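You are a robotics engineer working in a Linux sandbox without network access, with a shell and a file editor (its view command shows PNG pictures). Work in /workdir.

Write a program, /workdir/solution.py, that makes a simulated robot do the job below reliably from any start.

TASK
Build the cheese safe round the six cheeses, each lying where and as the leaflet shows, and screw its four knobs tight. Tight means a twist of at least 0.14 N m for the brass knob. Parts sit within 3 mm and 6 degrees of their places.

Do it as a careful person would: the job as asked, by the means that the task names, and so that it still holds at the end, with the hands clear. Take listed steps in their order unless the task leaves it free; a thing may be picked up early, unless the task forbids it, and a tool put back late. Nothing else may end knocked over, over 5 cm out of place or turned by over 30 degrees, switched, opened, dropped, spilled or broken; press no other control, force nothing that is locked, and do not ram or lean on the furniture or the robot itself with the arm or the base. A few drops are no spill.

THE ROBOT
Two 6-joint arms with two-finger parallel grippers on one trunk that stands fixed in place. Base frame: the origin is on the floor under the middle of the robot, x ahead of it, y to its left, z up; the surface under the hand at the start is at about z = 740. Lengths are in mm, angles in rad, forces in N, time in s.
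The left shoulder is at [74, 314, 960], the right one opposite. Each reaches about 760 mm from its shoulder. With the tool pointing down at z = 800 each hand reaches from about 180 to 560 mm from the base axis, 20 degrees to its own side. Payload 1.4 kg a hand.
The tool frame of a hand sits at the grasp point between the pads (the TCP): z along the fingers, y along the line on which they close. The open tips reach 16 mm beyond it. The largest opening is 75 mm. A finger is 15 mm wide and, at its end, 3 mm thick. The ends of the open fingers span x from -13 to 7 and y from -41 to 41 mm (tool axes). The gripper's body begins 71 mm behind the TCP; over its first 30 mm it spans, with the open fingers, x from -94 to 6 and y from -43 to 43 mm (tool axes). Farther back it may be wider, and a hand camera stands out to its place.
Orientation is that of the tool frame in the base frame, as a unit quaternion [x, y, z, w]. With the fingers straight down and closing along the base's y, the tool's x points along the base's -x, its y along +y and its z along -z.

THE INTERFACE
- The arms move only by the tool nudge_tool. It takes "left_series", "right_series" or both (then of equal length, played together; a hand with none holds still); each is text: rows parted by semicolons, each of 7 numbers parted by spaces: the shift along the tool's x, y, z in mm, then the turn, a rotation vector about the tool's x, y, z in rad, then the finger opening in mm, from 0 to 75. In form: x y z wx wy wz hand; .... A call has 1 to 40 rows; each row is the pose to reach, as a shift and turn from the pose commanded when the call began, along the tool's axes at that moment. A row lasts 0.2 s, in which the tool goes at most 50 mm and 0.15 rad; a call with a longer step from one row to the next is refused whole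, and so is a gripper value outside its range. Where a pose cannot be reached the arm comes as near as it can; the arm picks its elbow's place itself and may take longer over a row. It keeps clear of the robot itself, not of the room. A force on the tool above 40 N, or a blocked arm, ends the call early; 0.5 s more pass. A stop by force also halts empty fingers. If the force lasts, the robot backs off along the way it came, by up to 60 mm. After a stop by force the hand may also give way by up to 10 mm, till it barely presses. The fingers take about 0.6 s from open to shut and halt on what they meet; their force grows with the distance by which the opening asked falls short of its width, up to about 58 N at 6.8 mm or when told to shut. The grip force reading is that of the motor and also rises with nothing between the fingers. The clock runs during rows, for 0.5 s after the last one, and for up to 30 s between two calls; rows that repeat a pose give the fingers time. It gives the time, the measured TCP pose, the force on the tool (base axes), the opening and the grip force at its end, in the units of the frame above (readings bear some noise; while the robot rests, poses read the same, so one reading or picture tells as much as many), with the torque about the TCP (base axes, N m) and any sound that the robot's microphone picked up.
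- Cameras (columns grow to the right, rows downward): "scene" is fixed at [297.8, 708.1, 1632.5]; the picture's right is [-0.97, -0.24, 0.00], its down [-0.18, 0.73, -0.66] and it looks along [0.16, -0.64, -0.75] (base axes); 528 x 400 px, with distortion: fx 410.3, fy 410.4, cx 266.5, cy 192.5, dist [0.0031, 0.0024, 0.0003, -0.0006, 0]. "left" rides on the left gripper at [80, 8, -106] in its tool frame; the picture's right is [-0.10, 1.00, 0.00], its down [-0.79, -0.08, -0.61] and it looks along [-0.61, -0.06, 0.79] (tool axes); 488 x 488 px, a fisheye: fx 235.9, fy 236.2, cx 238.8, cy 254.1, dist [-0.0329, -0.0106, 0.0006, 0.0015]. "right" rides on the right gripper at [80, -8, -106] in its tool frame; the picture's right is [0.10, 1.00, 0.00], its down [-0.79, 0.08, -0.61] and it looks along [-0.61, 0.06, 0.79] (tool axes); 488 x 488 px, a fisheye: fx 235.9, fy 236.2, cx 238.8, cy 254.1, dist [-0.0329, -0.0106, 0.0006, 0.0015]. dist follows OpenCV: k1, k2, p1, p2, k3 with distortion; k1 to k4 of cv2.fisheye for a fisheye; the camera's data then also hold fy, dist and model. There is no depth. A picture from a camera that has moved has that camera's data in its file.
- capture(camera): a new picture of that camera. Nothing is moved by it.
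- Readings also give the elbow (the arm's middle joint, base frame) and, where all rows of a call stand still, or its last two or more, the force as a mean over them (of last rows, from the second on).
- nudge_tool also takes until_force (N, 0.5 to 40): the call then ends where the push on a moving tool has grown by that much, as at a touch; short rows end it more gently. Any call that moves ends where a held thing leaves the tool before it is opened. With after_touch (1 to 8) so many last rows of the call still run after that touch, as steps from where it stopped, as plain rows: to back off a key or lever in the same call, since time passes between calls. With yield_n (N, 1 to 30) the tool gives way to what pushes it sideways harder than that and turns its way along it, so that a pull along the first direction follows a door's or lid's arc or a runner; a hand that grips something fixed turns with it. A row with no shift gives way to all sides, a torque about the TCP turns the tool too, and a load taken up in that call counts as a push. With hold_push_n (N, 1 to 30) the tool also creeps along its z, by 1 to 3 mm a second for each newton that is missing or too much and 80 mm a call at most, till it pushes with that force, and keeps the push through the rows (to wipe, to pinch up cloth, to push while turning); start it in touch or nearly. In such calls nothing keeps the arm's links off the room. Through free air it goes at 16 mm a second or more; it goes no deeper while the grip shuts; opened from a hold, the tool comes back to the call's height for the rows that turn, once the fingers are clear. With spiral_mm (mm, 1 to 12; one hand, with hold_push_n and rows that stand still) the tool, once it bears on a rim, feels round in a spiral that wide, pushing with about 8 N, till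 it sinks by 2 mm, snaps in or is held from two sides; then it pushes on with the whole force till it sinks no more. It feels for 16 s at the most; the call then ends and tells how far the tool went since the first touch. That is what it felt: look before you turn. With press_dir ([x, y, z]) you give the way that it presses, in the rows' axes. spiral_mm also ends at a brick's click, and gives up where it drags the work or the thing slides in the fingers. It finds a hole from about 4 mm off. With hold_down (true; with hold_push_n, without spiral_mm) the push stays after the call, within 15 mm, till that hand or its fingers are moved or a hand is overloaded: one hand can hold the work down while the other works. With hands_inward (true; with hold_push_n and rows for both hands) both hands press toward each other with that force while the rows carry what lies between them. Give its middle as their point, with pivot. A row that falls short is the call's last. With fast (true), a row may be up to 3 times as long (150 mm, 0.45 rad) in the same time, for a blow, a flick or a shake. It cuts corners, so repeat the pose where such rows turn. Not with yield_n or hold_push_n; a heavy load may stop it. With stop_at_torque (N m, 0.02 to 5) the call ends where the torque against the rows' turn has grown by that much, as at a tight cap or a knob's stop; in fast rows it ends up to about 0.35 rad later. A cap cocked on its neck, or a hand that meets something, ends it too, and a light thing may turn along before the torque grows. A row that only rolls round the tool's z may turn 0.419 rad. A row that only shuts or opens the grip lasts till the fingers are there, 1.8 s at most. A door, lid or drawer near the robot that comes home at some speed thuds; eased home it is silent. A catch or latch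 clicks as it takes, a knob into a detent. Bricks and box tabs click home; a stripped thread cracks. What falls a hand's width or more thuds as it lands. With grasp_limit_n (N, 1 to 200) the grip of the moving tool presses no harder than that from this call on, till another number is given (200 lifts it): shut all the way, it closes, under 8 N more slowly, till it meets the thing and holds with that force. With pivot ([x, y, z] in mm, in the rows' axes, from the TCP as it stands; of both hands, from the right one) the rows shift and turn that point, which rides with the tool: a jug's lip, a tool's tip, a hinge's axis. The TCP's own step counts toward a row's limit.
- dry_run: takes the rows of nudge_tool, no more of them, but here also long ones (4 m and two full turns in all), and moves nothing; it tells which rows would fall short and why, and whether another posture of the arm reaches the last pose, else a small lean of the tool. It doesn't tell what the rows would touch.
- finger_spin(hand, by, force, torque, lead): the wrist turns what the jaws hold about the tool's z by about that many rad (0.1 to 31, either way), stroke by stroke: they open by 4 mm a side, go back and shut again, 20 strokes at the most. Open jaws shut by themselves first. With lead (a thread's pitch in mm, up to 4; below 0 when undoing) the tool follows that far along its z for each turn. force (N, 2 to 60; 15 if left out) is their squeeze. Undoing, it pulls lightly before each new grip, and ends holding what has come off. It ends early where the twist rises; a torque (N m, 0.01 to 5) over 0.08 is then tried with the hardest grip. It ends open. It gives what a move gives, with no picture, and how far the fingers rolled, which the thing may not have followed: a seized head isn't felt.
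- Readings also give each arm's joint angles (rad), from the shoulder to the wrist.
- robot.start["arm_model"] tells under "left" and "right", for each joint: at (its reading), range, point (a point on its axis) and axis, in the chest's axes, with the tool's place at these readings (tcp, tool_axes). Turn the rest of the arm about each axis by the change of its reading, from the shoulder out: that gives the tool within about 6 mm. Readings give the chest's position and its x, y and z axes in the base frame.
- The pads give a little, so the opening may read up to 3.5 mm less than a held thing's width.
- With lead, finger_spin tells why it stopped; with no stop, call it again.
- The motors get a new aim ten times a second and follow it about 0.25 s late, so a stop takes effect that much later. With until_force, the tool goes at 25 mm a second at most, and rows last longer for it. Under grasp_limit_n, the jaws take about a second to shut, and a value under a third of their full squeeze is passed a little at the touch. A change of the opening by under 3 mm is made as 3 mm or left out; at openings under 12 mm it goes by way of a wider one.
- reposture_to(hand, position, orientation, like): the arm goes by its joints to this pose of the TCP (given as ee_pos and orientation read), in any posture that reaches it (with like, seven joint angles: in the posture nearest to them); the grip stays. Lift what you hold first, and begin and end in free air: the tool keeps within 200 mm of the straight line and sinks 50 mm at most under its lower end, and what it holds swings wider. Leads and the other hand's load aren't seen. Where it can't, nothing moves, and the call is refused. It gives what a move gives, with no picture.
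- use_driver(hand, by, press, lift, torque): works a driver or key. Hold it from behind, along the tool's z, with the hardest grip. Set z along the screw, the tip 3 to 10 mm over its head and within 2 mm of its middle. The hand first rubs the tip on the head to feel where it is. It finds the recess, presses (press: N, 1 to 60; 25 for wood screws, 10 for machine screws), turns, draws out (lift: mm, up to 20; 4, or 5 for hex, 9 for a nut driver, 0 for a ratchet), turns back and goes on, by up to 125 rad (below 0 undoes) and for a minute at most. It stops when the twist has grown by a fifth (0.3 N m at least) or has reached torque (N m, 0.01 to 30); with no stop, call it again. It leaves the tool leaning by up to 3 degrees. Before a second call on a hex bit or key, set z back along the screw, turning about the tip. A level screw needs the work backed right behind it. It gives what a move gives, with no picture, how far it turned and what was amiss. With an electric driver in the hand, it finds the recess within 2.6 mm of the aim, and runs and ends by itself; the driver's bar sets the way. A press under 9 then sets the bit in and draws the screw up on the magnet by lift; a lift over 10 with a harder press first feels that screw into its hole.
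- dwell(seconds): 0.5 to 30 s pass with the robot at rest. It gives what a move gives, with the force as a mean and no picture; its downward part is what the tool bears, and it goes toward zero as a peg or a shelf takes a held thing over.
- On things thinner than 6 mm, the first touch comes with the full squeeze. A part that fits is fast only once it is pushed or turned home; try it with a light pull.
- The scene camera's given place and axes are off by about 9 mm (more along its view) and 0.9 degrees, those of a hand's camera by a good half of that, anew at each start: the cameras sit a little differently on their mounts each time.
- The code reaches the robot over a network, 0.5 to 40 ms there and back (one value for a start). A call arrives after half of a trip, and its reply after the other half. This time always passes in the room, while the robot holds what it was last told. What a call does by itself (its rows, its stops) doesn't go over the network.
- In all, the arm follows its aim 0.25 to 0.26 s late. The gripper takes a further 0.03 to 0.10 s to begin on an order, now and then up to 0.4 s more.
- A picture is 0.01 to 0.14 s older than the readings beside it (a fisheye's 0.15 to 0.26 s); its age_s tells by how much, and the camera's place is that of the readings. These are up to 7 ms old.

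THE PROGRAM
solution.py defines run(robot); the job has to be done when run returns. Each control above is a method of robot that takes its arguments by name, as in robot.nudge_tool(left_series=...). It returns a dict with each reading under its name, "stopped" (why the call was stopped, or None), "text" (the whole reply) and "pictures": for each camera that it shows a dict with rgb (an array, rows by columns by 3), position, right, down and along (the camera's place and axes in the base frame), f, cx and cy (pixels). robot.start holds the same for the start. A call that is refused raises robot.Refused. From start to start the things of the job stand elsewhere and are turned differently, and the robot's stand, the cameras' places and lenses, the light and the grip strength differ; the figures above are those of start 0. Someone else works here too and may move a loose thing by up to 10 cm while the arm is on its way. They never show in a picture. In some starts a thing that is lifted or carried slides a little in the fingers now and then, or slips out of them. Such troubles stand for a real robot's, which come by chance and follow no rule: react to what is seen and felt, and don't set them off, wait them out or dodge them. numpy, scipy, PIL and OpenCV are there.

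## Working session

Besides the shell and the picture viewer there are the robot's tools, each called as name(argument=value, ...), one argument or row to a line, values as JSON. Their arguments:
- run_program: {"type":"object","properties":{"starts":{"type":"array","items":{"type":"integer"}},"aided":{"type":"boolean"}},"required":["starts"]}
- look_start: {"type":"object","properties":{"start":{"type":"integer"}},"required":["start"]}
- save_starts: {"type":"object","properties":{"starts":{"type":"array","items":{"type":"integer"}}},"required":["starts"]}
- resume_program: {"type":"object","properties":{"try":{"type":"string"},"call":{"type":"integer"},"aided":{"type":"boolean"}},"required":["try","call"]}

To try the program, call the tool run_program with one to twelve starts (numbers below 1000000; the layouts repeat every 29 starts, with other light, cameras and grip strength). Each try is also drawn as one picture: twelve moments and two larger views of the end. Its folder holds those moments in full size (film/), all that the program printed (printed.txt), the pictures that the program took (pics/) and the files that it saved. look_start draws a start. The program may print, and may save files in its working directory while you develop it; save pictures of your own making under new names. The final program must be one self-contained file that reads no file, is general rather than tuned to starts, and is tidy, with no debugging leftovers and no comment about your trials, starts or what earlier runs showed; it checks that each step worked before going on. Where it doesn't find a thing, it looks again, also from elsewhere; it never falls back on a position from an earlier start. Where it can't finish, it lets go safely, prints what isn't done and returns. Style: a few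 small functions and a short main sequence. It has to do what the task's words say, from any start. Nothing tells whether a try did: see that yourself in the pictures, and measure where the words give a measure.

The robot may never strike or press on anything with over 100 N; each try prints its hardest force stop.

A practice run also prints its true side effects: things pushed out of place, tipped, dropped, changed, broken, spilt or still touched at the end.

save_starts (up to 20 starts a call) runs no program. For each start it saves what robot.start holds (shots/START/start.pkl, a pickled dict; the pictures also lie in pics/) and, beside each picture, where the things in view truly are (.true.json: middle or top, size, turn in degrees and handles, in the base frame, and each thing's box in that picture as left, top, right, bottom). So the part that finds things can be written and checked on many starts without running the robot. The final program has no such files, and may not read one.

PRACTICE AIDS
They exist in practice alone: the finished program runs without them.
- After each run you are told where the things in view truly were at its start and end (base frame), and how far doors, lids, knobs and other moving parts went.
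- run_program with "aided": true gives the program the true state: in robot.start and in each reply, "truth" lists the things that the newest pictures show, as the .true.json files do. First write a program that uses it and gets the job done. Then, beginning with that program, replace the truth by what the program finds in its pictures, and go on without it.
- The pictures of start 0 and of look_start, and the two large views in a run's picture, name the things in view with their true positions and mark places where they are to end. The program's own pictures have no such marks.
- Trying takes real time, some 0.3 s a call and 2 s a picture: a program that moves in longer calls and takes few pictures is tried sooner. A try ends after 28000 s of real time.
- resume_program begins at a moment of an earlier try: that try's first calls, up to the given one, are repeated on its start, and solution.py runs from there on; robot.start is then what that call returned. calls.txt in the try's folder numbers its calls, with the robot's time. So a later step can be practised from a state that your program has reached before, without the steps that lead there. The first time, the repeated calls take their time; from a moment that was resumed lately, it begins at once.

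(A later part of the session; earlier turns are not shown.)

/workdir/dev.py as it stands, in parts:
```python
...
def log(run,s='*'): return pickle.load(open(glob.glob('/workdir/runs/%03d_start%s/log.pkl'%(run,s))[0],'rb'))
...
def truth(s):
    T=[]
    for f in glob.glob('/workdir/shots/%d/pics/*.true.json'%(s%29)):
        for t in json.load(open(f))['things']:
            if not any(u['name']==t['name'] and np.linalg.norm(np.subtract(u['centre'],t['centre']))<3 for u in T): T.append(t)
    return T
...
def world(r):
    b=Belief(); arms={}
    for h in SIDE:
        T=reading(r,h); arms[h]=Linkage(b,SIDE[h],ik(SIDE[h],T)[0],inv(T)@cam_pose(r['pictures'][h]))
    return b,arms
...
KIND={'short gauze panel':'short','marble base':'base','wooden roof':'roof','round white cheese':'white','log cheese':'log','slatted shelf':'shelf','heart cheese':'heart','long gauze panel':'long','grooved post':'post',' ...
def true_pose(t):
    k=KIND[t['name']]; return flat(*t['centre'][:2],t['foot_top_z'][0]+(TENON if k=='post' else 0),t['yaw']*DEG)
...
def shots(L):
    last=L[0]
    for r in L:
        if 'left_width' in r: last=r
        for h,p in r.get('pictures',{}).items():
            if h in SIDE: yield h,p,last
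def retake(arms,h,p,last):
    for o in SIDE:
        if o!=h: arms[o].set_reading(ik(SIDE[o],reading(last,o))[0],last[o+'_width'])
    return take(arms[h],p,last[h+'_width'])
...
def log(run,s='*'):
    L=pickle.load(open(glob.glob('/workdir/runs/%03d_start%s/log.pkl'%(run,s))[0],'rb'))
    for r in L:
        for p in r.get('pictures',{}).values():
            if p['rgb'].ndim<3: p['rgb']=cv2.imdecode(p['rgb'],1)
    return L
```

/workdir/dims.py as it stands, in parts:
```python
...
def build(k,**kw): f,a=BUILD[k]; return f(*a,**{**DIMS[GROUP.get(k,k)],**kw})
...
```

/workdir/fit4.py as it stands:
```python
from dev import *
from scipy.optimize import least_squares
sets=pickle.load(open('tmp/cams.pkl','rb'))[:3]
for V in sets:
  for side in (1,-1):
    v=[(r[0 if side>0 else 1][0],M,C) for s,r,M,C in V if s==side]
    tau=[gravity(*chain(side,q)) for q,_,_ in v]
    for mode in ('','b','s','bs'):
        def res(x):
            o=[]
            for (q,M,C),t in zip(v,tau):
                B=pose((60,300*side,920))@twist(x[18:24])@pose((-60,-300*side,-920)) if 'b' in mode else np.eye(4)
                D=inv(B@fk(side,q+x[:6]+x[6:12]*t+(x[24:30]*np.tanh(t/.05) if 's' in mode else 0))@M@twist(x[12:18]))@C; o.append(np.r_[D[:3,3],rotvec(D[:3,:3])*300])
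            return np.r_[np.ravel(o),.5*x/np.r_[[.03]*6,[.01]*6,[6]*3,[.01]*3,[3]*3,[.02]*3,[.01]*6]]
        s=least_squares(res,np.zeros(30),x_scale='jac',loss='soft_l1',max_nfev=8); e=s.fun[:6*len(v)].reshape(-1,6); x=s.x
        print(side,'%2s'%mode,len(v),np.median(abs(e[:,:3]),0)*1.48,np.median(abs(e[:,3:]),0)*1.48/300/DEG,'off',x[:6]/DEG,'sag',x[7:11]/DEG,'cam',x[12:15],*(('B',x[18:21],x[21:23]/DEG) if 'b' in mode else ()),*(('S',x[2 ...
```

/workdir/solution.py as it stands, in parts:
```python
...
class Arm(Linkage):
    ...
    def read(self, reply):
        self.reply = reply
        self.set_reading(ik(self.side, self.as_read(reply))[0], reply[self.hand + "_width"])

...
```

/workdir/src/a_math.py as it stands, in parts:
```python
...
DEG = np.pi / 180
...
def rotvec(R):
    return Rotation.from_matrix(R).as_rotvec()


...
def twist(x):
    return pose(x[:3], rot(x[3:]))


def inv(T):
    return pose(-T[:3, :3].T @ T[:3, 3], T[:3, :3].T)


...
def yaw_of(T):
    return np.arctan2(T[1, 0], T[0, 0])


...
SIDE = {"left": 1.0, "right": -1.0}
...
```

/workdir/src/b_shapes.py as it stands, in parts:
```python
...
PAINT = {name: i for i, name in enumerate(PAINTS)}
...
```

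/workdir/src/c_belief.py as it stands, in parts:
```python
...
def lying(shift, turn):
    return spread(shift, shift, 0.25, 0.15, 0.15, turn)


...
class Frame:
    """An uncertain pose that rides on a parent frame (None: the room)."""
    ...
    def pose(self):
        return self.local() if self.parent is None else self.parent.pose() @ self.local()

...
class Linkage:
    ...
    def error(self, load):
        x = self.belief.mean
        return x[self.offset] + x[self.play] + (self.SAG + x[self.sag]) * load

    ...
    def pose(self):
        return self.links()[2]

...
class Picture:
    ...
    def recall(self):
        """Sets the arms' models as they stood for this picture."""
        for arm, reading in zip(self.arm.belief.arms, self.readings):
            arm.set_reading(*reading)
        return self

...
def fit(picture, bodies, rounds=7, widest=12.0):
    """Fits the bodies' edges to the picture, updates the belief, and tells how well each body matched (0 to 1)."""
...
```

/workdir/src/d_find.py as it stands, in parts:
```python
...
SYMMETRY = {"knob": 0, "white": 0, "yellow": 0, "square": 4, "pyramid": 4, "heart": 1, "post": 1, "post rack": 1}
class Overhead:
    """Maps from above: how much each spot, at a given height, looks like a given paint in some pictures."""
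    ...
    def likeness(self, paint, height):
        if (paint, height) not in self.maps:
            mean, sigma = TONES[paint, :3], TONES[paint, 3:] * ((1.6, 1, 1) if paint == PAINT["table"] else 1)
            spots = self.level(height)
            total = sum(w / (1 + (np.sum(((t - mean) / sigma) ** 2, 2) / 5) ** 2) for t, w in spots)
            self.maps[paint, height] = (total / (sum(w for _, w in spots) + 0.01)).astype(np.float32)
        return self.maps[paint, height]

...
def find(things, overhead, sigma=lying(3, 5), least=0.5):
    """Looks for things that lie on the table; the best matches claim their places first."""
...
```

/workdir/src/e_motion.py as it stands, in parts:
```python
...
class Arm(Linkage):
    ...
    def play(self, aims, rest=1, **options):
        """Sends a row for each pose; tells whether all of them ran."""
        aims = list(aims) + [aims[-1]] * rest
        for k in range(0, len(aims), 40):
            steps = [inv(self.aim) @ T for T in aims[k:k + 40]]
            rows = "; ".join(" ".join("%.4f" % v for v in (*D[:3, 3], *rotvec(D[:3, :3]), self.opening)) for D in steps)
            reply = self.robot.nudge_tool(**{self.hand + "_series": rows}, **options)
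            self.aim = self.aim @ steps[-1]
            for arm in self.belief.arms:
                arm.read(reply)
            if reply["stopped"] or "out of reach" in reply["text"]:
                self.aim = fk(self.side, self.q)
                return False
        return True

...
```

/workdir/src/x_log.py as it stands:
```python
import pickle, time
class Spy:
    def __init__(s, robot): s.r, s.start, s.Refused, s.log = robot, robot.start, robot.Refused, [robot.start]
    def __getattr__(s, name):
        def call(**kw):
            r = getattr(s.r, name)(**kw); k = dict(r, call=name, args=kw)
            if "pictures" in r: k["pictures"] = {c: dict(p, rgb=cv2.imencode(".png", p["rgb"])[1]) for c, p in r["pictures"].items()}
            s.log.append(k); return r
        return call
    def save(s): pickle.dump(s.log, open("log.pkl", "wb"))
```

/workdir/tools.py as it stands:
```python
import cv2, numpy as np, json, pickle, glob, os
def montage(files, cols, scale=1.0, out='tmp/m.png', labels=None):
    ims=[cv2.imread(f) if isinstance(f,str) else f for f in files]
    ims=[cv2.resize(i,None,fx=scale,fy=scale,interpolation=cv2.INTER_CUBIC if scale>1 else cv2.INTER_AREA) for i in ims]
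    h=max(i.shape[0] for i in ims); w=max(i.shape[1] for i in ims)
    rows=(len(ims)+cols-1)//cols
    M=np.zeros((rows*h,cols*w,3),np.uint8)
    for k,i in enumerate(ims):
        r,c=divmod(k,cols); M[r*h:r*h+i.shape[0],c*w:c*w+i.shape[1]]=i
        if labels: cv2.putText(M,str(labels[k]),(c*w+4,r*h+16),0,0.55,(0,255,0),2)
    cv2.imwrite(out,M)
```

```bash
cd /workdir && sed -i 's/self\.play\b/self.slack/g; s/PLAY/SLACK/g' src/c_belief.py && grep -n "slack\|SLACK" src/c_belief.py | head -20; grep -n "\.play\b" dims.py dev.py fit4.py; cat > build.sh <<'E'
#!/bin/bash
# usage: build.sh [experiment file]
cd /workdir
if [ -n "$1" ]; then cat src/[a-h]_*.py src/x_log.py src/$1.py > solution.py; else cat src/[a-h]_*.py > solution.py; fi
python -c "import ast;ast.parse(open('solution.py').read())"; wc -l solution.py
E
chmod +x build.sh; ./build.sh x1
```

```text
73:    SLACK = np.array([0.06, 0.06, 0.08, 0.15, 0.15, 0.3]) * DEG
77:        self.offset, self.sag, self.slack = belief.add(6), belief.add(6), belief.add(6)
87:        self.belief.reset(self.slack, self.SLACK)
93:        b.mean[self.slack] *= keep
94:        b.cov[self.slack] *= keep
95:        b.cov[:, self.slack] *= keep
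96:        b.cov[self.slack, self.slack] += np.diag(self.SLACK ** 2 * (1 - keep ** 2))
103:        return x[self.offset] + x[self.slack] + (self.SAG + x[self.sag]) * load
117:        J[:, self.offset], J[:, self.slack], J[:, self.sag] = S, S, S * self.load
852 solution.py
```

run_program(
  starts=[14],
  aided=true,
)

```text
start 14: the program crashed; ended at 98 s after 65 calls; force stops 0; side effects: none; picture: runs/016_start14/film.png
truly, at the start (base frame, mm): marble base middle [599.0, -31.0, 752.0], turned -101.0 degrees; grooved post middle [298.0, 289.0, 820.0], turned 85.0 degrees; grooved post middle [294.0, 239.0, 820.0], turned 85.0 degrees; grooved post middle [290.0, 189.0, 820.0], turned 85.0 degrees; grooved post middle [286.0, 139.0, 820.0], turned 85.0 degrees; short gauze panel middle [409.0, 248.0, 800.0], turned -96.0 degrees; short gauze panel middle [447.0, 244.0, 800.0], turned -96.0 degrees; long gauze panel middle [485.0, 239.0, 800.0], turned -96.0 degrees; long gauze panel middle [523.0, 235.0, 800.0], turned -96.0 degrees; slatted shelf middle [248.0, -358.0, 768.0], turned -89.0 degrees; wooden roof middle [435.0, -424.0, 758.0], turned 81.0 degrees; round white cheese middle [277.0, -212.0, 757.0], turned 110.0 degrees; pyramid cheese middle [359.0, -240.0, 759.0], turned -110.0 degrees; round yellow cheese middle [419.0, 27.0, 753.0], turned 61.0 degrees; heart cheese middle [302.0, -126.0, 752.0], turned -40.0 degrees; log cheese middle [186.0, 32.0, 754.0], turned -125.0 degrees
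truly, at the end (base frame, mm): marble base middle [599.0, -31.0, 752.0], turned -101.0 degrees; grooved post middle [298.0, 289.0, 820.0], turned 85.0 degrees; grooved post middle [294.0, 239.0, 820.0], turned 85.0 degrees; grooved post middle [290.0, 189.0, 820.0], turned 85.0 degrees; grooved post middle [286.0, 139.0, 820.0], turned 85.0 degrees; short gauze panel middle [409.0, 248.0, 800.0], turned -96.0 degrees; short gauze panel middle [447.0, 244.0, 800.0], turned -96.0 degrees; long gauze panel middle [485.0, 239.0, 800.0], turned -96.0 degrees; long gauze panel middle [523.0, 235.0, 800.0], turned -96.0 degrees; slatted shelf middle [248.0, -358.0, 768.0], turned -89.0 degrees; wooden roof middle [435.0, -424.0, 758.0], turned 81.0 degrees; round white cheese middle [277.0, -212.0, 757.0], turned 110.0 degrees; pyramid cheese middle [359.0, -240.0, 759.0], turned -110.0 degrees; round yellow cheese middle [419.0, 27.0, 753.0], turned 61.0 degrees; heart cheese middle [302.0, -126.0, 752.0], turned -40.0 degrees; log cheese middle [186.0, 32.0, 754.0], turned -125.0 degrees
0 0 1.0/0.31 1.2/0.22 0.9/0.25 0.7/0.44 0.4/0.32 1.4/0.18
1 1 0.6/0.52 0.8/0.13 0.6/0.08 0.6/0.08 1.0/0.33 0.9/0.33
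2 0 0.6/0.43 0.6/0.43 0.6/0.43 0.6/0.43 0.6/0.43 0.6/0.43
Traceback (most recent call last):
  File "solution.py", line 850, in run
    a.nudge(e * g, w * g, rows=1 + k % 2, rest=k % 2)
    ~~~~~~~^^^^^^^^^^^^^^^^^^^^^^^^^^^^^^^^^^^^^^^^^^
  File "solution.py", line 813, in nudge
    return self.play([between(self.aim, goal, t) for t in eased(rows)], **options)
           ~~~~~~~~~^^^^^^^^^^^^^^^^^^^^^^^^^^^^^^^^^^^^^^^^^^^^^^^^^^^^^^^^^^^^^^
  File "solution.py", line 784, in play
    reply = self.robot.nudge_tool(**{self.hand + "_series": rows}, **options)
  File "solution.py", line 826, in call
    r = getattr(s.r, name)(**kw); k = dict(r, call=name, args=kw)
Refused: -6668.1552 is not a number from -1500 to 1500
```

```bash
cd /workdir && python - <<'E'
import re
p='src/e_motion.py'; s=open(p).read()
s=s.replace('''            steps = [inv(self.aim) @ T for T in aims[k:k + 40]]
            rows = "; ".join(" ".join("%.4f" % v for v in (*D[:3, 3], *rotvec(D[:3, :3]), self.opening)) for D in steps)
''','''            steps = np.round([(*D[:3, 3], *rotvec(D[:3, :3])) for D in inv(self.aim) @ aims[k:k + 40]], 5)
            rows = "; ".join(" ".join("%.5f" % v for v in (*step, self.opening)) for step in steps)
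''').replace("self.aim = self.aim @ steps[-1]","self.aim = self.aim @ twist(steps[-1])")
open(p,'w').write(s)
E
./build.sh x1
```

```text
852 solution.py
```

run_program(
  starts=[0,3,9,14,17,21],
  aided=true,
)

```text
start 0: the program ran to its end; ended at 168 s after 123 calls; force stops 0; side effects: none; picture: runs/017_start0/film.png
truly, at the start (base frame, mm): marble base middle [688.0, 15.0, 752.0], turned 176.0 degrees; grooved post middle [494.0, 318.0, 820.0], turned 89.0 degrees; grooved post middle [493.0, 268.0, 820.0], turned 89.0 degrees; grooved post middle [492.0, 218.0, 820.0], turned 89.0 degrees; grooved post middle [492.0, 168.0, 820.0], turned 89.0 degrees; short gauze panel middle [573.0, 240.0, 800.0], turned -90.0 degrees; short gauze panel middle [611.0, 240.0, 800.0], turned -90.0 degrees; long gauze panel middle [649.0, 240.0, 800.0], turned -90.0 degrees; long gauze panel middle [687.0, 240.0, 800.0], turned -90.0 degrees; slatted shelf middle [450.0, -453.0, 768.0], turned -79.0 degrees; wooden roof middle [652.0, -372.0, 758.0], turned -86.0 degrees; round white cheese middle [382.0, 12.0, 757.0], turned 42.0 degrees; pyramid cheese middle [488.0, -164.0, 759.0], turned -23.0 degrees; round yellow cheese middle [667.0, -190.0, 753.0], turned 17.0 degrees; heart cheese middle [461.0, -298.0, 752.0], turned -179.0 degrees; log cheese middle [486.0, -50.0, 754.0], turned 41.0 degrees
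truly, at the end (base frame, mm): marble base middle [688.0, 15.0, 752.0], turned 176.0 degrees; grooved post middle [494.0, 318.0, 820.0], turned 89.0 degrees; grooved post middle [493.0, 268.0, 820.0], turned 89.0 degrees; grooved post middle [492.0, 218.0, 820.0], turned 89.0 degrees; grooved post middle [492.0, 168.0, 820.0], turned 89.0 degrees; short gauze panel middle [573.0, 240.0, 800.0], turned -90.0 degrees; short gauze panel middle [611.0, 240.0, 800.0], turned -90.0 degrees; long gauze panel middle [649.0, 240.0, 800.0], turned -90.0 degrees; long gauze panel middle [687.0, 240.0, 800.0], turned -90.0 degrees; slatted shelf middle [450.0, -453.0, 768.0], turned -79.0 degrees; wooden roof middle [652.0, -372.0, 758.0], turned -86.0 degrees; round white cheese middle [382.0, 12.0, 757.0], turned 42.0 degrees; pyramid cheese middle [488.0, -164.0, 759.0], turned -23.0 degrees; round yellow cheese middle [667.0, -190.0, 753.0], turned 17.0 degrees; heart cheese middle [461.0, -298.0, 752.0], turned -179.0 degrees; log cheese middle [486.0, -50.0, 754.0], turned 41.0 degrees
0 0 1.7/0.29 0.8/0.16 0.8/0.24 0.6/0.31 0.7/0.28 1.1/0.22
1 1 1.4/0.58 0.3/0.24 0.4/0.26 0.6/0.19 0.2/0.19 0.2/0.19
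2 0 1.1/0.31 1.1/0.31 1.1/0.31 1.1/0.31 1.1/0.31 1.1/0.31
0 1 1.3/0.23 0.5/0.11 0.6/0.21 0.7/0.36 0.9/0.32 1.1/0.40
1 0 0.6/0.09 0.6/0.09 0.4/0.06 1.0/0.17 1.0/0.17 1.1/0.16
2 1 0.4/0.23 0.4/0.23 0.4/0.23 0.4/0.23 0.4/0.23 0.4/0.23
0 0 0.6/0.44 0.9/0.18 0.8/0.35 1.6/0.14 0.3/0.26 1.2/0.24
1 1 1.1/0.22 1.1/0.22 0.5/0.19 1.9/0.38 1.3/0.38 1.4/0.40
2 0 2.0/0.38 2.0/0.38 2.0/0.38 2.0/0.38 2.0/0.38 2.0/0.38
0 1 1.7/0.30 1.5/0.27 0.5/0.12 1.0/0.23 0.6/0.20 0.7/0.04
1 0 1.8/0.42 0.8/0.26 0.4/0.31 1.3/0.14 1.4/0.14 0.5/0.16
2 1 1.9/0.14 2.0/0.14 2.0/0.14 2.0/0.14 2.0/0.14 2.0/0.14

start 3: the program ran to its end; ended at 165 s after 123 calls; force stops 0; side effects: none; picture: runs/017_start3/film.png
truly, at the start (base frame, mm): marble base middle [638.0, -130.0, 752.0], turned -96.0 degrees; grooved post middle [490.0, 291.0, 820.0], turned 93.0 degrees; grooved post middle [493.0, 241.0, 820.0], turned 93.0 degrees; grooved post middle [496.0, 191.0, 820.0], turned 93.0 degrees; grooved post middle [499.0, 141.0, 820.0], turned 93.0 degrees; short gauze panel middle [604.0, 169.0, 800.0], turned -106.0 degrees; short gauze panel middle [641.0, 158.0, 800.0], turned -106.0 degrees; long gauze panel middle [677.0, 148.0, 800.0], turned -106.0 degrees; long gauze panel middle [714.0, 138.0, 800.0], turned -106.0 degrees; slatted shelf middle [381.0, -524.0, 768.0], turned -94.0 degrees; wooden roof middle [558.0, -453.0, 758.0], turned -89.0 degrees; round white cheese middle [473.0, -145.0, 757.0], turned -133.0 degrees; pyramid cheese middle [415.0, -353.0, 759.0], turned -98.0 degrees; round yellow cheese middle [373.0, -46.0, 753.0], turned 14.0 degrees; heart cheese middle [344.0, -380.0, 752.0], turned 5.0 degrees; log cheese middle [341.0, 325.0,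 754.0], turned -20.0 degrees
truly, at the end (base frame, mm): marble base middle [638.0, -130.0, 752.0], turned -96.0 degrees; grooved post middle [490.0, 291.0, 820.0], turned 93.0 degrees; grooved post middle [493.0, 241.0, 820.0], turned 93.0 degrees; grooved post middle [496.0, 191.0, 820.0], turned 93.0 degrees; grooved post middle [499.0, 141.0, 820.0], turned 93.0 degrees; short gauze panel middle [604.0, 169.0, 800.0], turned -106.0 degrees; short gauze panel middle [641.0, 158.0, 800.0], turned -106.0 degrees; long gauze panel middle [677.0, 148.0, 800.0], turned -106.0 degrees; long gauze panel middle [714.0, 138.0, 800.0], turned -106.0 degrees; slatted shelf middle [381.0, -524.0, 768.0], turned -94.0 degrees; wooden roof middle [558.0, -453.0, 758.0], turned -89.0 degrees; round white cheese middle [473.0, -145.0, 757.0], turned -133.0 degrees; pyramid cheese middle [415.0, -353.0, 759.0], turned -98.0 degrees; round yellow cheese middle [373.0, -46.0, 753.0], turned 14.0 degrees; heart cheese middle [344.0, -380.0, 752.0], turned 5.0 degrees; log cheese middle [341.0, 325.0, 754.0], turned -20.0 degrees
0 0 1.0/0.61 0.2/0.21 0.3/0.21 1.1/0.20 0.2/0.27 0.3/0.27
1 1 1.8/0.30 0.5/0.04 0.5/0.04 0.5/0.04 0.5/0.04 0.5/0.11
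2 0 0.7/0.38 0.6/0.38 0.6/0.38 0.6/0.38 0.6/0.38 0.6/0.38
0 1 0.7/0.41 1.0/0.12 1.3/0.25 0.8/0.12 1.0/0.21 0.6/0.29
1 0 1.1/0.37 0.6/0.20 0.5/0.20 0.3/0.31 0.7/0.36 1.5/0.38
2 1 0.6/0.35 0.6/0.35 0.6/0.35 0.6/0.35 0.6/0.35 0.6/0.35
0 0 1.1/0.27 1.6/0.30 0.9/0.26 0.9/0.26 0.5/0.26 0.8/0.45
1 1 0.6/0.11 0.6/0.22 0.5/0.31 0.6/0.42 1.0/0.21 0.4/0.16
2 0 0.7/0.20 0.7/0.21 0.7/0.21 0.7/0.21 0.7/0.21 0.7/0.20
0 1 0.9/0.25 0.5/0.13 0.8/0.39 0.9/0.28 0.6/0.48 0.3/0.29
1 0 0.8/0.41 1.1/0.25 0.3/0.22 0.6/0.28 0.7/0.25 0.5/0.32
2 1 1.2/0.16 1.2/0.16 1.2/0.16 1.2/0.16 1.2/0.16 1.2/0.16

start 9: the program ran to its end; ended at 165 s after 123 calls; force stops 0; side effects: none; picture: runs/017_start9/film.png
truly, at the start (base frame, mm): marble base middle [549.0, -197.0, 752.0], turned -90.0 degrees; grooved post middle [475.0, 151.0, 820.0], turned 93.0 degrees; grooved post middle [478.0, 101.0, 820.0], turned 93.0 degrees; grooved post middle [480.0, 51.0, 820.0], turned 93.0 degrees; grooved post middle [483.0, 1.0, 820.0], turned 93.0 degrees; short gauze panel middle [598.0, 104.0, 800.0], turned -93.0 degrees; short gauze panel middle [636.0, 103.0, 800.0], turned -93.0 degrees; long gauze panel middle [674.0, 101.0, 800.0], turned -93.0 degrees; long gauze panel middle [712.0, 99.0, 800.0], turned -93.0 degrees; slatted shelf middle [411.0, -508.0, 768.0], turned -105.0 degrees; wooden roof middle [602.0, -458.0, 758.0], turned -93.0 degrees; round white cheese middle [731.0, -90.0, 757.0], turned 62.0 degrees; pyramid cheese middle [329.0, -118.0, 759.0], turned -72.0 degrees; round yellow cheese middle [335.0, -256.0, 753.0], turned 132.0 degrees; heart cheese middle [408.0, -252.0, 752.0], turned -85.0 degrees; log cheese middle [356.0, 46.0, 754.0],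 turned -93.0 degrees
truly, at the end (base frame, mm): marble base middle [549.0, -197.0, 752.0], turned -90.0 degrees; grooved post middle [475.0, 151.0, 820.0], turned 93.0 degrees; grooved post middle [478.0, 101.0, 820.0], turned 93.0 degrees; grooved post middle [480.0, 51.0, 820.0], turned 93.0 degrees; grooved post middle [483.0, 1.0, 820.0], turned 93.0 degrees; short gauze panel middle [598.0, 104.0, 800.0], turned -93.0 degrees; short gauze panel middle [636.0, 103.0, 800.0], turned -93.0 degrees; long gauze panel middle [674.0, 101.0, 800.0], turned -93.0 degrees; long gauze panel middle [712.0, 99.0, 800.0], turned -93.0 degrees; slatted shelf middle [411.0, -508.0, 768.0], turned -105.0 degrees; wooden roof middle [602.0, -458.0, 758.0], turned -93.0 degrees; round white cheese middle [731.0, -90.0, 757.0], turned 62.0 degrees; pyramid cheese middle [329.0, -118.0, 759.0], turned -72.0 degrees; round yellow cheese middle [335.0, -256.0, 753.0], turned 132.0 degrees; heart cheese middle [408.0, -252.0, 752.0], turned -85.0 degrees; log cheese middle [356.0, 46.0, 754.0], turned -93.0 degrees
0 0 0.6/0.39 0.5/0.27 0.5/0.18 0.3/0.28 0.6/0.30 0.4/0.27
1 1 1.2/0.43 0.6/0.07 0.6/0.07 0.4/0.08 0.4/0.08 0.4/0.08
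2 0 1.0/0.44 1.0/0.26 1.0/0.26 1.0/0.26 1.0/0.26 1.0/0.26
0 1 2.4/0.42 0.7/0.21 0.7/0.21 0.8/0.22 0.9/0.25 0.3/0.33
1 0 1.6/0.26 0.3/0.32 1.4/0.25 0.5/0.20 0.5/0.20 0.2/0.37
2 1 1.5/0.49 1.4/0.53 1.4/0.53 1.4/0.53 1.4/0.53 1.4/0.53
0 0 0.6/0.22 1.0/0.27 1.0/0.26 0.6/0.18 1.0/0.32 0.1/0.29
1 1 0.7/0.57 0.7/0.13 0.8/0.13 0.8/0.05 0.2/0.16 0.2/0.16
2 0 1.1/0.41 1.0/0.41 1.0/0.41 1.0/0.41 1.0/0.41 1.0/0.41
0 1 1.4/0.19 1.7/0.07 1.1/0.25 0.7/0.03 0.3/0.17 0.7/0.20
1 0 1.4/0.17 1.2/0.23 0.8/0.13 0.5/0.17 0.6/0.24 0.6/0.21
2 1 1.6/0.39 1.7/0.39 1.7/0.39 1.7/0.39 1.7/0.39 1.7/0.39

start 14: the program ran to its end; ended at 168 s after 123 calls; force stops 0; side effects: none; picture: runs/017_start14/film.png
truly, at the start (base frame, mm): marble base middle [599.0, -31.0, 752.0], turned -101.0 degrees; grooved post middle [298.0, 289.0, 820.0], turned 85.0 degrees; grooved post middle [294.0, 239.0, 820.0], turned 85.0 degrees; grooved post middle [290.0, 189.0, 820.0], turned 85.0 degrees; grooved post middle [286.0, 139.0, 820.0], turned 85.0 degrees; short gauze panel middle [409.0, 248.0, 800.0], turned -96.0 degrees; short gauze panel middle [447.0, 244.0, 800.0], turned -96.0 degrees; long gauze panel middle [485.0, 239.0, 800.0], turned -96.0 degrees; long gauze panel middle [523.0, 235.0, 800.0], turned -96.0 degrees; slatted shelf middle [248.0, -358.0, 768.0], turned -89.0 degrees; wooden roof middle [435.0, -424.0, 758.0], turned 81.0 degrees; round white cheese middle [277.0, -212.0, 757.0], turned 110.0 degrees; pyramid cheese middle [359.0, -240.0, 759.0], turned -110.0 degrees; round yellow cheese middle [419.0, 27.0, 753.0], turned 61.0 degrees; heart cheese middle [302.0, -126.0, 752.0], turned -40.0 degrees; log cheese middle [186.0, 32.0, 754.0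], turned -125.0 degrees
truly, at the end (base frame, mm): marble base middle [599.0, -31.0, 752.0], turned -101.0 degrees; grooved post middle [298.0, 289.0, 820.0], turned 85.0 degrees; grooved post middle [294.0, 239.0, 820.0], turned 85.0 degrees; grooved post middle [290.0, 189.0, 820.0], turned 85.0 degrees; grooved post middle [286.0, 139.0, 820.0], turned 85.0 degrees; short gauze panel middle [409.0, 248.0, 800.0], turned -96.0 degrees; short gauze panel middle [447.0, 244.0, 800.0], turned -96.0 degrees; long gauze panel middle [485.0, 239.0, 800.0], turned -96.0 degrees; long gauze panel middle [523.0, 235.0, 800.0], turned -96.0 degrees; slatted shelf middle [248.0, -358.0, 768.0], turned -89.0 degrees; wooden roof middle [435.0, -424.0, 758.0], turned 81.0 degrees; round white cheese middle [277.0, -212.0, 757.0], turned 110.0 degrees; pyramid cheese middle [359.0, -240.0, 759.0], turned -110.0 degrees; round yellow cheese middle [419.0, 27.0, 753.0], turned 61.0 degrees; heart cheese middle [302.0, -126.0, 752.0], turned -40.0 degrees; log cheese middle [186.0, 32.0, 754.0], turned -125.0 degrees
0 0 0.8/0.12 0.7/0.12 0.6/0.14 1.3/0.26 0.6/0.29 0.3/0.12
1 1 0.6/0.40 0.5/0.19 0.5/0.19 0.5/0.19 1.0/0.16 0.5/0.16
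2 0 0.6/0.22 0.6/0.22 0.6/0.22 0.6/0.22 0.6/0.22 0.6/0.22
0 1 1.4/0.34 0.6/0.21 0.5/0.35 0.4/0.34 0.4/0.14 0.4/0.14
1 0 1.5/0.40 0.6/0.32 0.6/0.37 0.1/0.37 0.4/0.27 0.4/0.27
2 1 1.1/0.21 1.1/0.25 1.1/0.25 1.1/0.25 1.1/0.25 1.1/0.25
0 0 0.8/0.30 0.7/0.08 0.7/0.13 0.6/0.16 0.2/0.34 0.7/0.22
1 1 0.8/0.34 0.7/0.25 0.5/0.25 1.2/0.45 1.0/0.28 1.0/0.28
2 0 0.5/0.08 0.4/0.20 0.4/0.20 0.4/0.20 0.4/0.20 0.4/0.20
0 1 1.2/0.22 0.3/0.17 0.8/0.29 0.7/0.31 1.2/0.27 1.0/0.41
1 0 0.9/0.54 0.9/0.06 0.5/0.09 0.5/0.08 0.5/0.08 0.9/0.18
2 1 0.5/0.27 0.4/0.19 0.4/0.19 0.4/0.19 0.4/0.19 0.4/0.19

start 17: the program ran to its end; ended at 168 s after 123 calls; force stops 0; side effects: none; picture: runs/017_start17/film.png
truly, at the start (base frame, mm): marble base middle [534.0, -32.0, 752.0], turned -92.0 degrees; grooved post middle [375.0, 410.0, 820.0], turned 90.0 degrees; grooved post middle [375.0, 360.0, 820.0], turned 90.0 degrees; grooved post middle [375.0, 310.0, 820.0], turned 90.0 degrees; grooved post middle [375.0, 260.0, 820.0], turned 90.0 degrees; short gauze panel middle [483.0, 263.0, 800.0], turned -92.0 degrees; short gauze panel middle [521.0, 261.0, 800.0], turned -92.0 degrees; long gauze panel middle [559.0, 260.0, 800.0], turned -92.0 degrees; long gauze panel middle [597.0, 258.0, 800.0], turned -92.0 degrees; slatted shelf middle [330.0, -318.0, 768.0], turned -82.0 degrees; wooden roof middle [517.0, -298.0, 758.0], turned -88.0 degrees; round white cheese middle [279.0, 280.0, 757.0], turned 4.0 degrees; pyramid cheese middle [330.0, -153.0, 759.0], turned 29.0 degrees; round yellow cheese middle [268.0, 51.0, 753.0], turned -115.0 degrees; heart cheese middle [324.0, -61.0, 752.0], turned 180.0 degrees; log cheese middle [701.0, 96.0, 754.0],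 turned -47.0 degrees
truly, at the end (base frame, mm): marble base middle [534.0, -32.0, 752.0], turned -92.0 degrees; grooved post middle [375.0, 410.0, 820.0], turned 90.0 degrees; grooved post middle [375.0, 360.0, 820.0], turned 90.0 degrees; grooved post middle [375.0, 310.0, 820.0], turned 90.0 degrees; grooved post middle [375.0, 260.0, 820.0], turned 90.0 degrees; short gauze panel middle [483.0, 263.0, 800.0], turned -92.0 degrees; short gauze panel middle [521.0, 261.0, 800.0], turned -92.0 degrees; long gauze panel middle [559.0, 260.0, 800.0], turned -92.0 degrees; long gauze panel middle [597.0, 258.0, 800.0], turned -92.0 degrees; slatted shelf middle [330.0, -318.0, 768.0], turned -82.0 degrees; wooden roof middle [517.0, -298.0, 758.0], turned -88.0 degrees; round white cheese middle [279.0, 280.0, 757.0], turned 4.0 degrees; pyramid cheese middle [330.0, -153.0, 759.0], turned 29.0 degrees; round yellow cheese middle [268.0, 51.0, 753.0], turned -115.0 degrees; heart cheese middle [324.0, -61.0, 752.0], turned 180.0 degrees; log cheese middle [701.0, 96.0, 754.0], turned -47.0 degrees
0 0 1.1/0.40 0.8/0.16 0.4/0.20 1.2/0.29 0.4/0.21 0.9/0.20
1 1 1.2/0.17 0.3/0.11 0.3/0.11 0.4/0.13 0.4/0.13 0.4/0.13
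2 0 0.3/0.33 0.4/0.33 0.4/0.33 0.4/0.33 0.4/0.33 0.4/0.33
0 1 1.7/0.12 1.7/0.28 0.6/0.24 0.3/0.32 0.6/0.32 1.2/0.07
1 0 0.6/0.29 1.2/0.17 0.1/0.16 0.2/0.16 0.2/0.16 0.6/0.35
2 1 1.1/0.16 1.1/0.16 1.1/0.16 1.1/0.16 1.1/0.16 1.1/0.16
0 0 0.9/0.30 0.8/0.32 0.4/0.24 0.1/0.20 0.6/0.24 0.7/0.43
1 1 0.7/0.36 0.6/0.23 0.5/0.25 1.2/0.17 0.8/0.37 0.8/0.30
2 0 0.4/0.48 0.4/0.48 0.4/0.48 0.4/0.48 0.4/0.48 0.4/0.48
0 1 0.4/0.27 0.4/0.31 0.7/0.43 0.5/0.46 1.4/0.04 0.3/0.30
1 0 1.3/0.38 0.7/0.21 0.7/0.25 0.6/0.14 0.9/0.31 0.9/0.21
2 1 1.4/0.24 1.4/0.24 1.4/0.24 1.4/0.24 1.4/0.24 1.4/0.24

start 21: the program ran to its end; ended at 165 s after 123 calls; force stops 0; side effects: none; picture: runs/017_start21/film.png
truly, at the start (base frame, mm): marble base middle [545.0, -170.0, 752.0], turned -172.0 degrees; grooved post middle [431.0, 256.0, 820.0], turned 99.0 degrees; grooved post middle [438.0, 206.0, 820.0], turned 99.0 degrees; grooved post middle [446.0, 157.0, 820.0], turned 99.0 degrees; grooved post middle [453.0, 108.0, 820.0], turned 99.0 degrees; short gauze panel middle [616.0, 138.0, 800.0], turned -121.0 degrees; short gauze panel middle [648.0, 118.0, 800.0], turned -121.0 degrees; long gauze panel middle [681.0, 99.0, 800.0], turned -121.0 degrees; long gauze panel middle [714.0, 79.0, 800.0], turned -121.0 degrees; slatted shelf middle [378.0, -499.0, 768.0], turned -76.0 degrees; wooden roof middle [580.0, -476.0, 758.0], turned -89.0 degrees; round white cheese middle [357.0, -43.0, 757.0], turned -100.0 degrees; pyramid cheese middle [366.0, -224.0, 759.0], turned 173.0 degrees; round yellow cheese middle [316.0, -337.0, 753.0], turned 11.0 degrees; heart cheese middle [399.0, -329.0, 752.0], turned -99.0 degrees; log cheese middle [472.0, 44.0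, 754.0], turned 91.0 degrees
truly, at the end (base frame, mm): marble base middle [545.0, -170.0, 752.0], turned -172.0 degrees; grooved post middle [431.0, 256.0, 820.0], turned 99.0 degrees; grooved post middle [438.0, 206.0, 820.0], turned 99.0 degrees; grooved post middle [446.0, 157.0, 820.0], turned 99.0 degrees; grooved post middle [453.0, 108.0, 820.0], turned 99.0 degrees; short gauze panel middle [616.0, 138.0, 800.0], turned -121.0 degrees; short gauze panel middle [648.0, 118.0, 800.0], turned -121.0 degrees; long gauze panel middle [681.0, 99.0, 800.0], turned -121.0 degrees; long gauze panel middle [714.0, 79.0, 800.0], turned -121.0 degrees; slatted shelf middle [378.0, -499.0, 768.0], turned -76.0 degrees; wooden roof middle [580.0, -476.0, 758.0], turned -89.0 degrees; round white cheese middle [357.0, -43.0, 757.0], turned -100.0 degrees; pyramid cheese middle [366.0, -224.0, 759.0], turned 173.0 degrees; round yellow cheese middle [316.0, -337.0, 753.0], turned 11.0 degrees; heart cheese middle [399.0, -329.0, 752.0], turned -99.0 degrees; log cheese middle [472.0, 44.0, 754.0], turned 91.0 degrees
0 0 0.8/0.24 0.8/0.27 0.4/0.44 1.1/0.31 1.3/0.12 0.8/0.25
1 1 0.8/0.39 1.1/0.23 0.6/0.22 0.6/0.34 0.6/0.22 0.5/0.26
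2 0 0.6/0.26 0.6/0.26 0.6/0.26 0.6/0.26 0.6/0.26 0.6/0.26
0 1 1.1/0.32 0.7/0.09 0.7/0.09 1.2/0.21 1.2/0.33 0.8/0.34
1 0 0.3/0.55 0.4/0.13 0.4/0.13 0.4/0.13 0.4/0.13 1.4/0.08
2 1 0.9/0.30 0.9/0.30 0.9/0.30 0.9/0.30 0.9/0.30 0.9/0.30
0 0 0.6/0.43 1.3/0.34 1.7/0.34 1.3/0.19 1.5/0.41 0.8/0.25
1 1 0.8/0.32 0.8/0.32 0.5/0.08 0.6/0.26 0.3/0.16 0.3/0.16
2 0 0.3/0.25 0.3/0.25 0.3/0.25 0.3/0.25 0.3/0.25 0.3/0.25
0 1 1.0/0.13 0.5/0.07 0.6/0.15 1.2/0.14 1.1/0.42 0.7/0.18
1 0 1.5/0.47 0.6/0.09 0.4/0.04 0.4/0.04 0.4/0.04 0.9/0.09
2 1 0.7/0.19 0.7/0.19 0.7/0.19 0.7/0.19 0.7/0.19 0.7/0.19
```

```bash
cd /workdir && cat > z.py <<'E'
from dev import *
L=log(17,14); ims=[p['rgb'][::-1,::-1,::-1] for h,p,l in shots(L)][2:]
montage([np.ascontiguousarray(i) for i in ims],4,0.9)
E
python z.py
```

```text
(no output)
```

View /workdir/tmp/m.png

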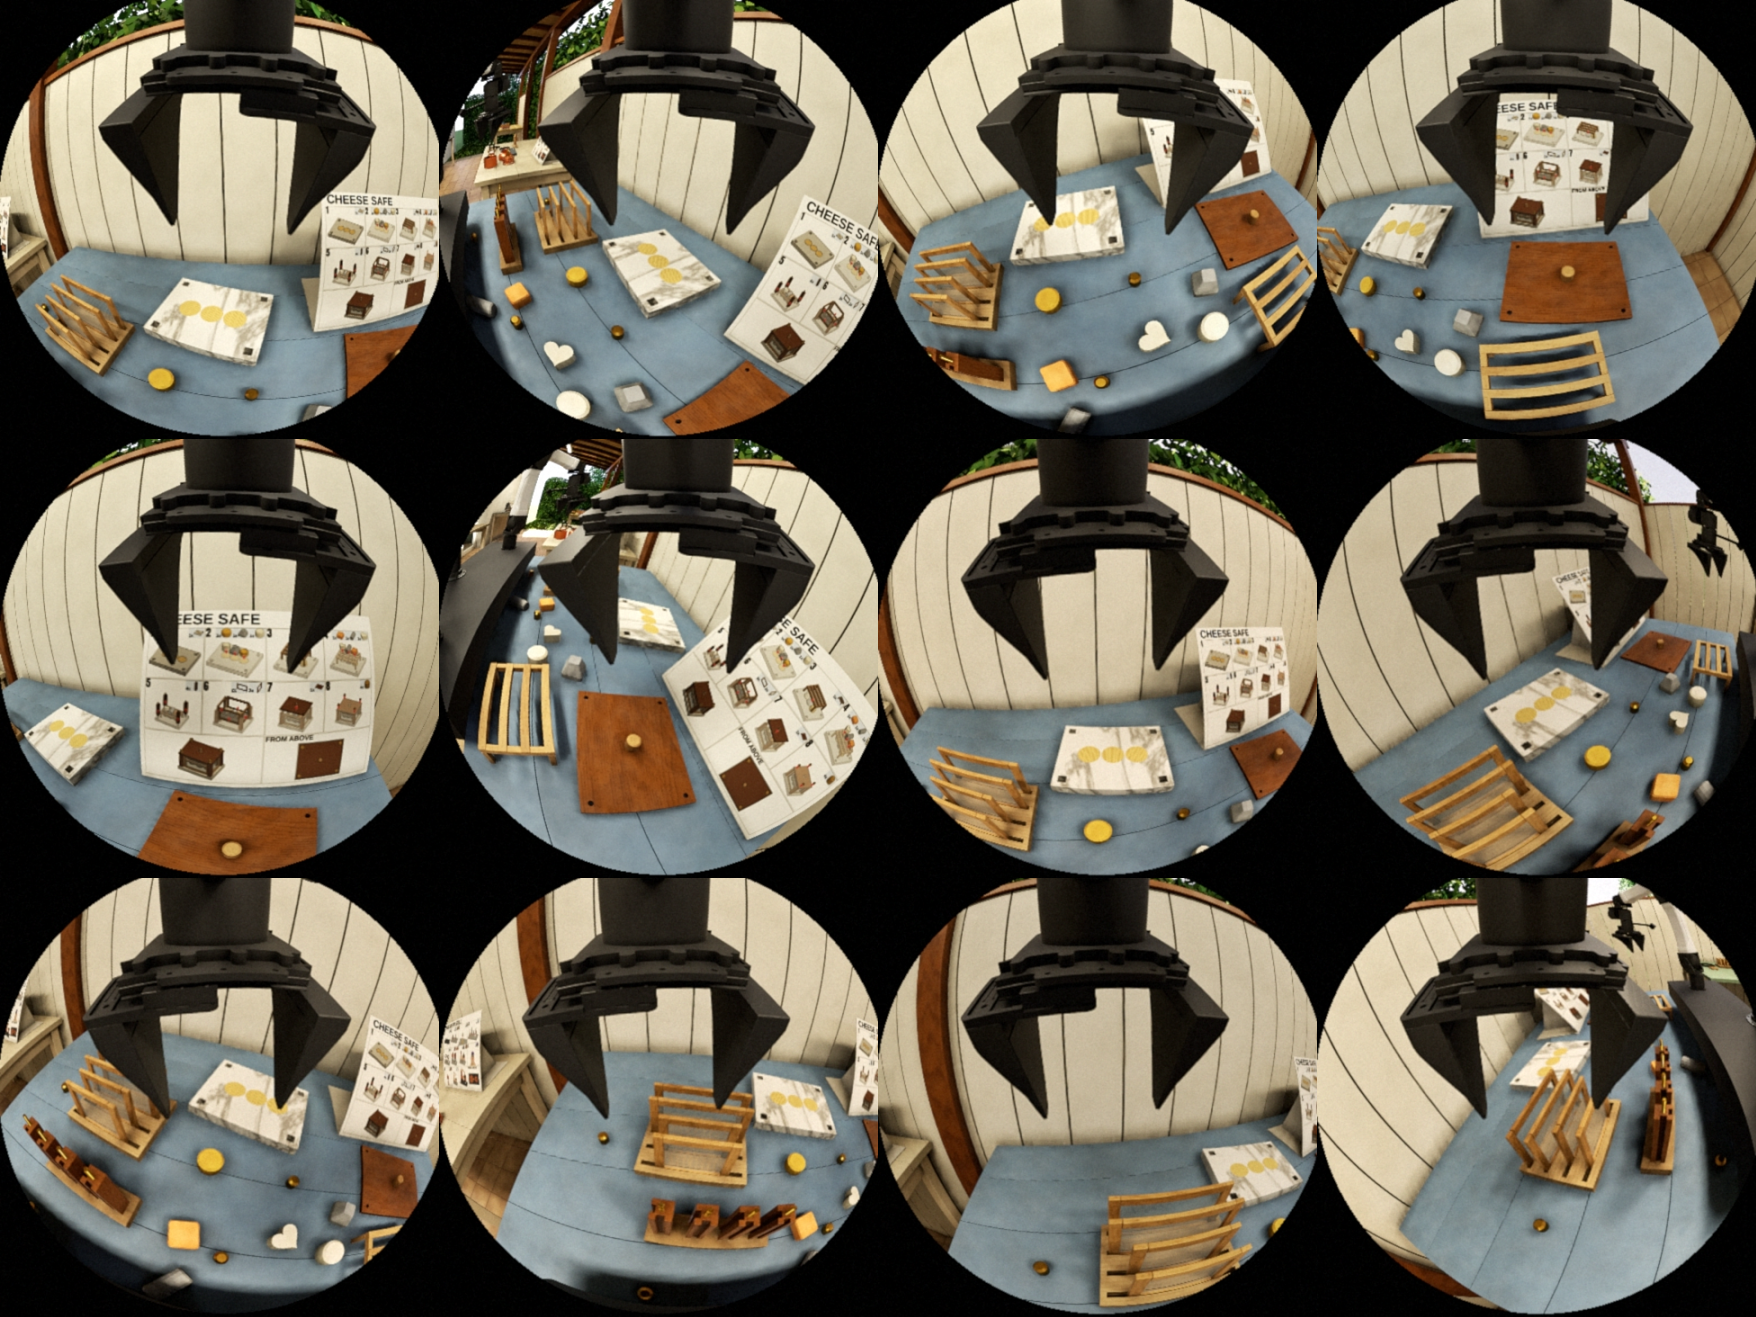

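```bash
cd /workdir && cat > boot.py <<'E'
from dev import *
def survey_pics(L):
    b,arms=world(L[0]); P={h:[] for h in SIDE}
    for h,p,last in list(shots(L))[2:]: P[h].append(retake(arms,h,p,last))
    return b,arms,P
def err(t,TT):
    c=[u for u in TT if KIND[u['name']]==t.kind]
    if not c or not t.known: return None
    u=min(c,key=lambda u:np.linalg.norm(true_pose(u)[:2,3]-t.pose()[:2,3])); U=true_pose(u); f=SYMMETRY.get(t.kind,2)
    return np.append(t.pose()[:3,3]-U[:3,3], np.angle(np.exp(1j*f*(yaw_of(t.pose())-yaw_of(U))))/max(f,1)/DEG)
if __name__=='__main__':
  for s in map(int,sys.argv[2:]):
    L=log(int(sys.argv[1]),s); b,arms,P=survey_pics(L); TT=truth(s); t0=time.time()
    base=Frame(b,'base'); b.things.append(base)
    for h in ('right','left'):
        a=arms[h]
        sc=fit(P[h][0].recall(),a.parts,rounds=10)
        o=find([base],Overhead(P[h][:1]),lying(30,8))
        print(s,h,'fing',[round(v[0],2) for v in sc.values()],'offers',[(round(x[1],2)) for x in o],err(base,TT))
        print('   ',[round(fit(p.recall(),a.parts+[base],rounds=10).get(base,(0,0))[0],2) for p in P[h]],err(base,TT),a.error(a.load)/DEG)
    print('   ',[round(fit(p.recall(),[base]).get(base,(0,0))[0],2) for p in P['right']],err(base,TT),time.time()-t0)
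E
export OMP_NUM_THREADS=1; python boot.py 17 0 3 9 14 17 21
```

```text
0 right fing [np.float64(0.63), np.float64(0.6)] offers [np.float64(0.82), np.float64(0.32), np.float64(0.82), np.float64(0.23)] [ -7.86 -45.34   0.01   0.94]
    [np.float64(0.13), np.float64(0.14), np.float64(0.19), np.float64(0.25), np.float64(0.22), np.float64(0.34)] [ -6.24 -41.23   0.02   0.54] [-0.19  0.4   1.29 -0.88 -0.38 -2.13]
0 left fing [np.float64(0.55), np.float64(0.51)] offers [] None
    [np.float64(0.76), np.float64(0.66), np.float64(0.76), np.float64(0.32), np.float64(0.12), np.float64(0.19)] None [ 3.12 -0.08 -0.2  -2.04  1.9   1.18]
    [np.float64(0.19), np.float64(0.11), np.float64(0.18), np.float64(0.23), np.float64(0.2), np.float64(0.27)] None 1.6306824684143066
3 right fing [np.float64(0.41), np.float64(0.37)] offers [np.float64(0.9), np.float64(0.9), np.float64(0.29), np.float64(0.66)] [11.41  0.6   0.01 -2.81]
    [np.float64(0.18), np.float64(0.15), np.float64(0.14), np.float64(0.17), np.float64(0.2), np.float64(0.15)] [ 17.59 -31.39   0.01  -8.5 ] [-1.06  1.9  -0.03 -1.47  1.65  7.48]
3 left fing [np.float64(0.5), np.float64(0.45)] offers [] None
    [np.float64(0.79), np.float64(0.77), np.float64(0.43), np.float64(0.39), np.float64(0.15), np.float64(0.15)] None [-0.77  1.1  -1.57 -0.26  1.01 -8.69]
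    [np.float64(0.19), np.float64(0.17), np.float64(0.16), np.float64(0.18), np.float64(0.18), np.float64(0.16)] None 1.5754101276397705
9 right fing [np.float64(0.66), np.float64(0.68)] offers [np.float64(0.89), np.float64(0.89), np.float64(0.42), np.float64(0.89)] [-2.57  4.59 -0.01  1.96]
    [np.float64(0.89), np.float64(0.88), np.float64(0.87), np.float64(0.83), np.float64(0.85), np.float64(0.82)] [-11.05  -0.42  -0.     0.17] [0.   0.21 0.27 2.91 0.16 0.82]
9 left fing [np.float64(0.68), np.float64(0.69)] offers [np.float64(0.17), np.float64(0.13), np.float64(0.18), np.float64(0.18)] None
    [np.float64(0.16), np.float64(0.14), np.float64(0.1), np.float64(0.09), np.float64(0.11), np.float64(0.09)] None [ 1.88  0.39  1.1  -0.8   3.76 -2.45]
    [np.float64(0.17), np.float64(0.14), np.float64(0.09), np.float64(0.17), np.float64(0.15), 0] None 1.628770112991333
14 right fing [np.float64(0.44), np.float64(0.51)] offers [np.float64(0.86), np.float64(0.86), np.float64(0.68), np.float64(0.46)] [ 1.78 34.46 -0.01  4.58]
    [np.float64(0.41), np.float64(0.76), np.float64(0.83), np.float64(0.45), np.float64(0.78), np.float64(0.73)] [-0.33 -7.    0.05 -0.68] [-1.53 -1.34 -1.04  2.57  0.24  6.66]
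14 left fing [np.float64(0.45), np.float64(0.46)] offers [np.float64(0.89), np.float64(0.23), np.float64(0.89), np.float64(0.47)] [  3.35 -14.95  -0.    -2.9 ]
    [np.float64(0.9), np.float64(0.83), np.float64(0.88), np.float64(0.82), np.float64(0.77), np.float64(0.67)] [ 1.5  -2.96 -0.    0.02] [ 0.16 -0.06  0.29  0.22  0.76  5.13]
    [np.float64(0.87), np.float64(0.87), np.float64(0.87), np.float64(0.84), np.float64(0.81), np.float64(0.76)] [ 0.08 -5.04  0.2  -0.42] 1.7722768783569336
17 right fing [np.float64(0.64), np.float64(0.65)] offers [np.float64(0.85), np.float64(0.85), np.float64(0.32), np.float64(0.6)] [ 1.55  4.44 -0.    3.54]
    [np.float64(0.86), np.float64(0.83), np.float64(0.86), np.float64(0.81), np.float64(0.81), np.float64(0.75)] [ 3.42 -3.23 -0.01 -0.75] [ 0.16  0.5   0.03 -0.07  2.09  4.71]
17 left fing [np.float64(0.71), np.float64(0.25)] offers [np.float64(0.71), np.float64(0.57), np.float64(0.71), np.float64(0.15)] [ 9.8   9.24 -0.01  1.92]
    [np.float64(0.72), np.float64(0.3), np.float64(0.14), np.float64(0.27), np.float64(0.12), np.float64(0.13)] [ 3.41 27.69 -0.01  7.04] [ 0.04 -0.62  0.74  3.11  1.4   2.69]
    [np.float64(0.33), np.float64(0.31), np.float64(0.35), np.float64(0.38), np.float64(0.28), np.float64(0.29)] [-8.54 24.32 -0.16  4.61] 1.7780113220214844
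21 right fing [np.float64(0.62), np.float64(0.66)] offers [np.float64(0.85), np.float64(0.86), np.float64(0.86), np.float64(0.15)] [-5.61 16.64 -0.01  1.72]
    [np.float64(0.86), np.float64(0.82), np.float64(0.83), np.float64(0.81), np.float64(0.83), np.float64(0.75)] [-18.01  10.81   0.     0.41] [ 0.43  0.3   0.71  3.68 -1.26  3.53]
21 left fing [np.float64(0.61), np.float64(0.57)] offers [] None
    [np.float64(0.81), np.float64(0.76), np.float64(0.8), np.float64(0.78), np.float64(0.75), np.float64(0.69)] None [ 1.1  -0.47 -0.   -2.6  -1.38  0.77]
    [np.float64(0.79), np.float64(0.77), np.float64(0.75), np.float64(0.74), np.float64(0.77), np.float64(0.69)] None 1.689945936203003
```

```bash
cd /workdir && cat > z.py <<'E'
from boot import *
ims=[]
for s in (0,3,9,21):
    L=log(17,s); b,arms,P=survey_pics(L)
    for h in ('right','left'):
        p=P[h][0]; o=Overhead([p]); print(s,h,p.cast,np.round(p.arm.tints,2))
        m=np.dstack([o.likeness(PAINT[k],24) for k in ('table','marble','mat')])
        ims+=[np.ascontiguousarray(p.raw[::-1,::-1,::-1]),cv2.resize((m[::-1,::-1]*255).astype(np.uint8),(488,488*247//434))]
montage(ims,4,0.8)
E
python z.py
```

```text
0 right [ 0.   -0.07  0.  ] [-0.36 -0.35 -0.36 -0.39 -0.39 -0.39]
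0 left [ 0.   -0.09  0.  ] [-0.38 -0.37 -0.36 -0.31 -0.32 -0.3 ]
3 right [0.   0.07 0.  ] [-0.22 -0.22 -0.25 -0.26 -0.25 -0.26]
3 left [0.   0.02 0.  ] [-0.27 -0.25 -0.3  -0.25 -0.24 -0.24]
9 right [0.   0.09 0.  ] [-0.2  -0.19 -0.21 -0.21 -0.2  -0.19]
9 left [0.   0.09 0.  ] [-0.2  -0.19 -0.21 -0.18 -0.19 -0.18]
21 right [0.  0.2 0. ] [-0.09 -0.09 -0.11 -0.11 -0.11 -0.12]
21 left [0.   0.18 0.  ] [-0.11 -0.12 -0.14 -0.09 -0.09 -0.08]
```

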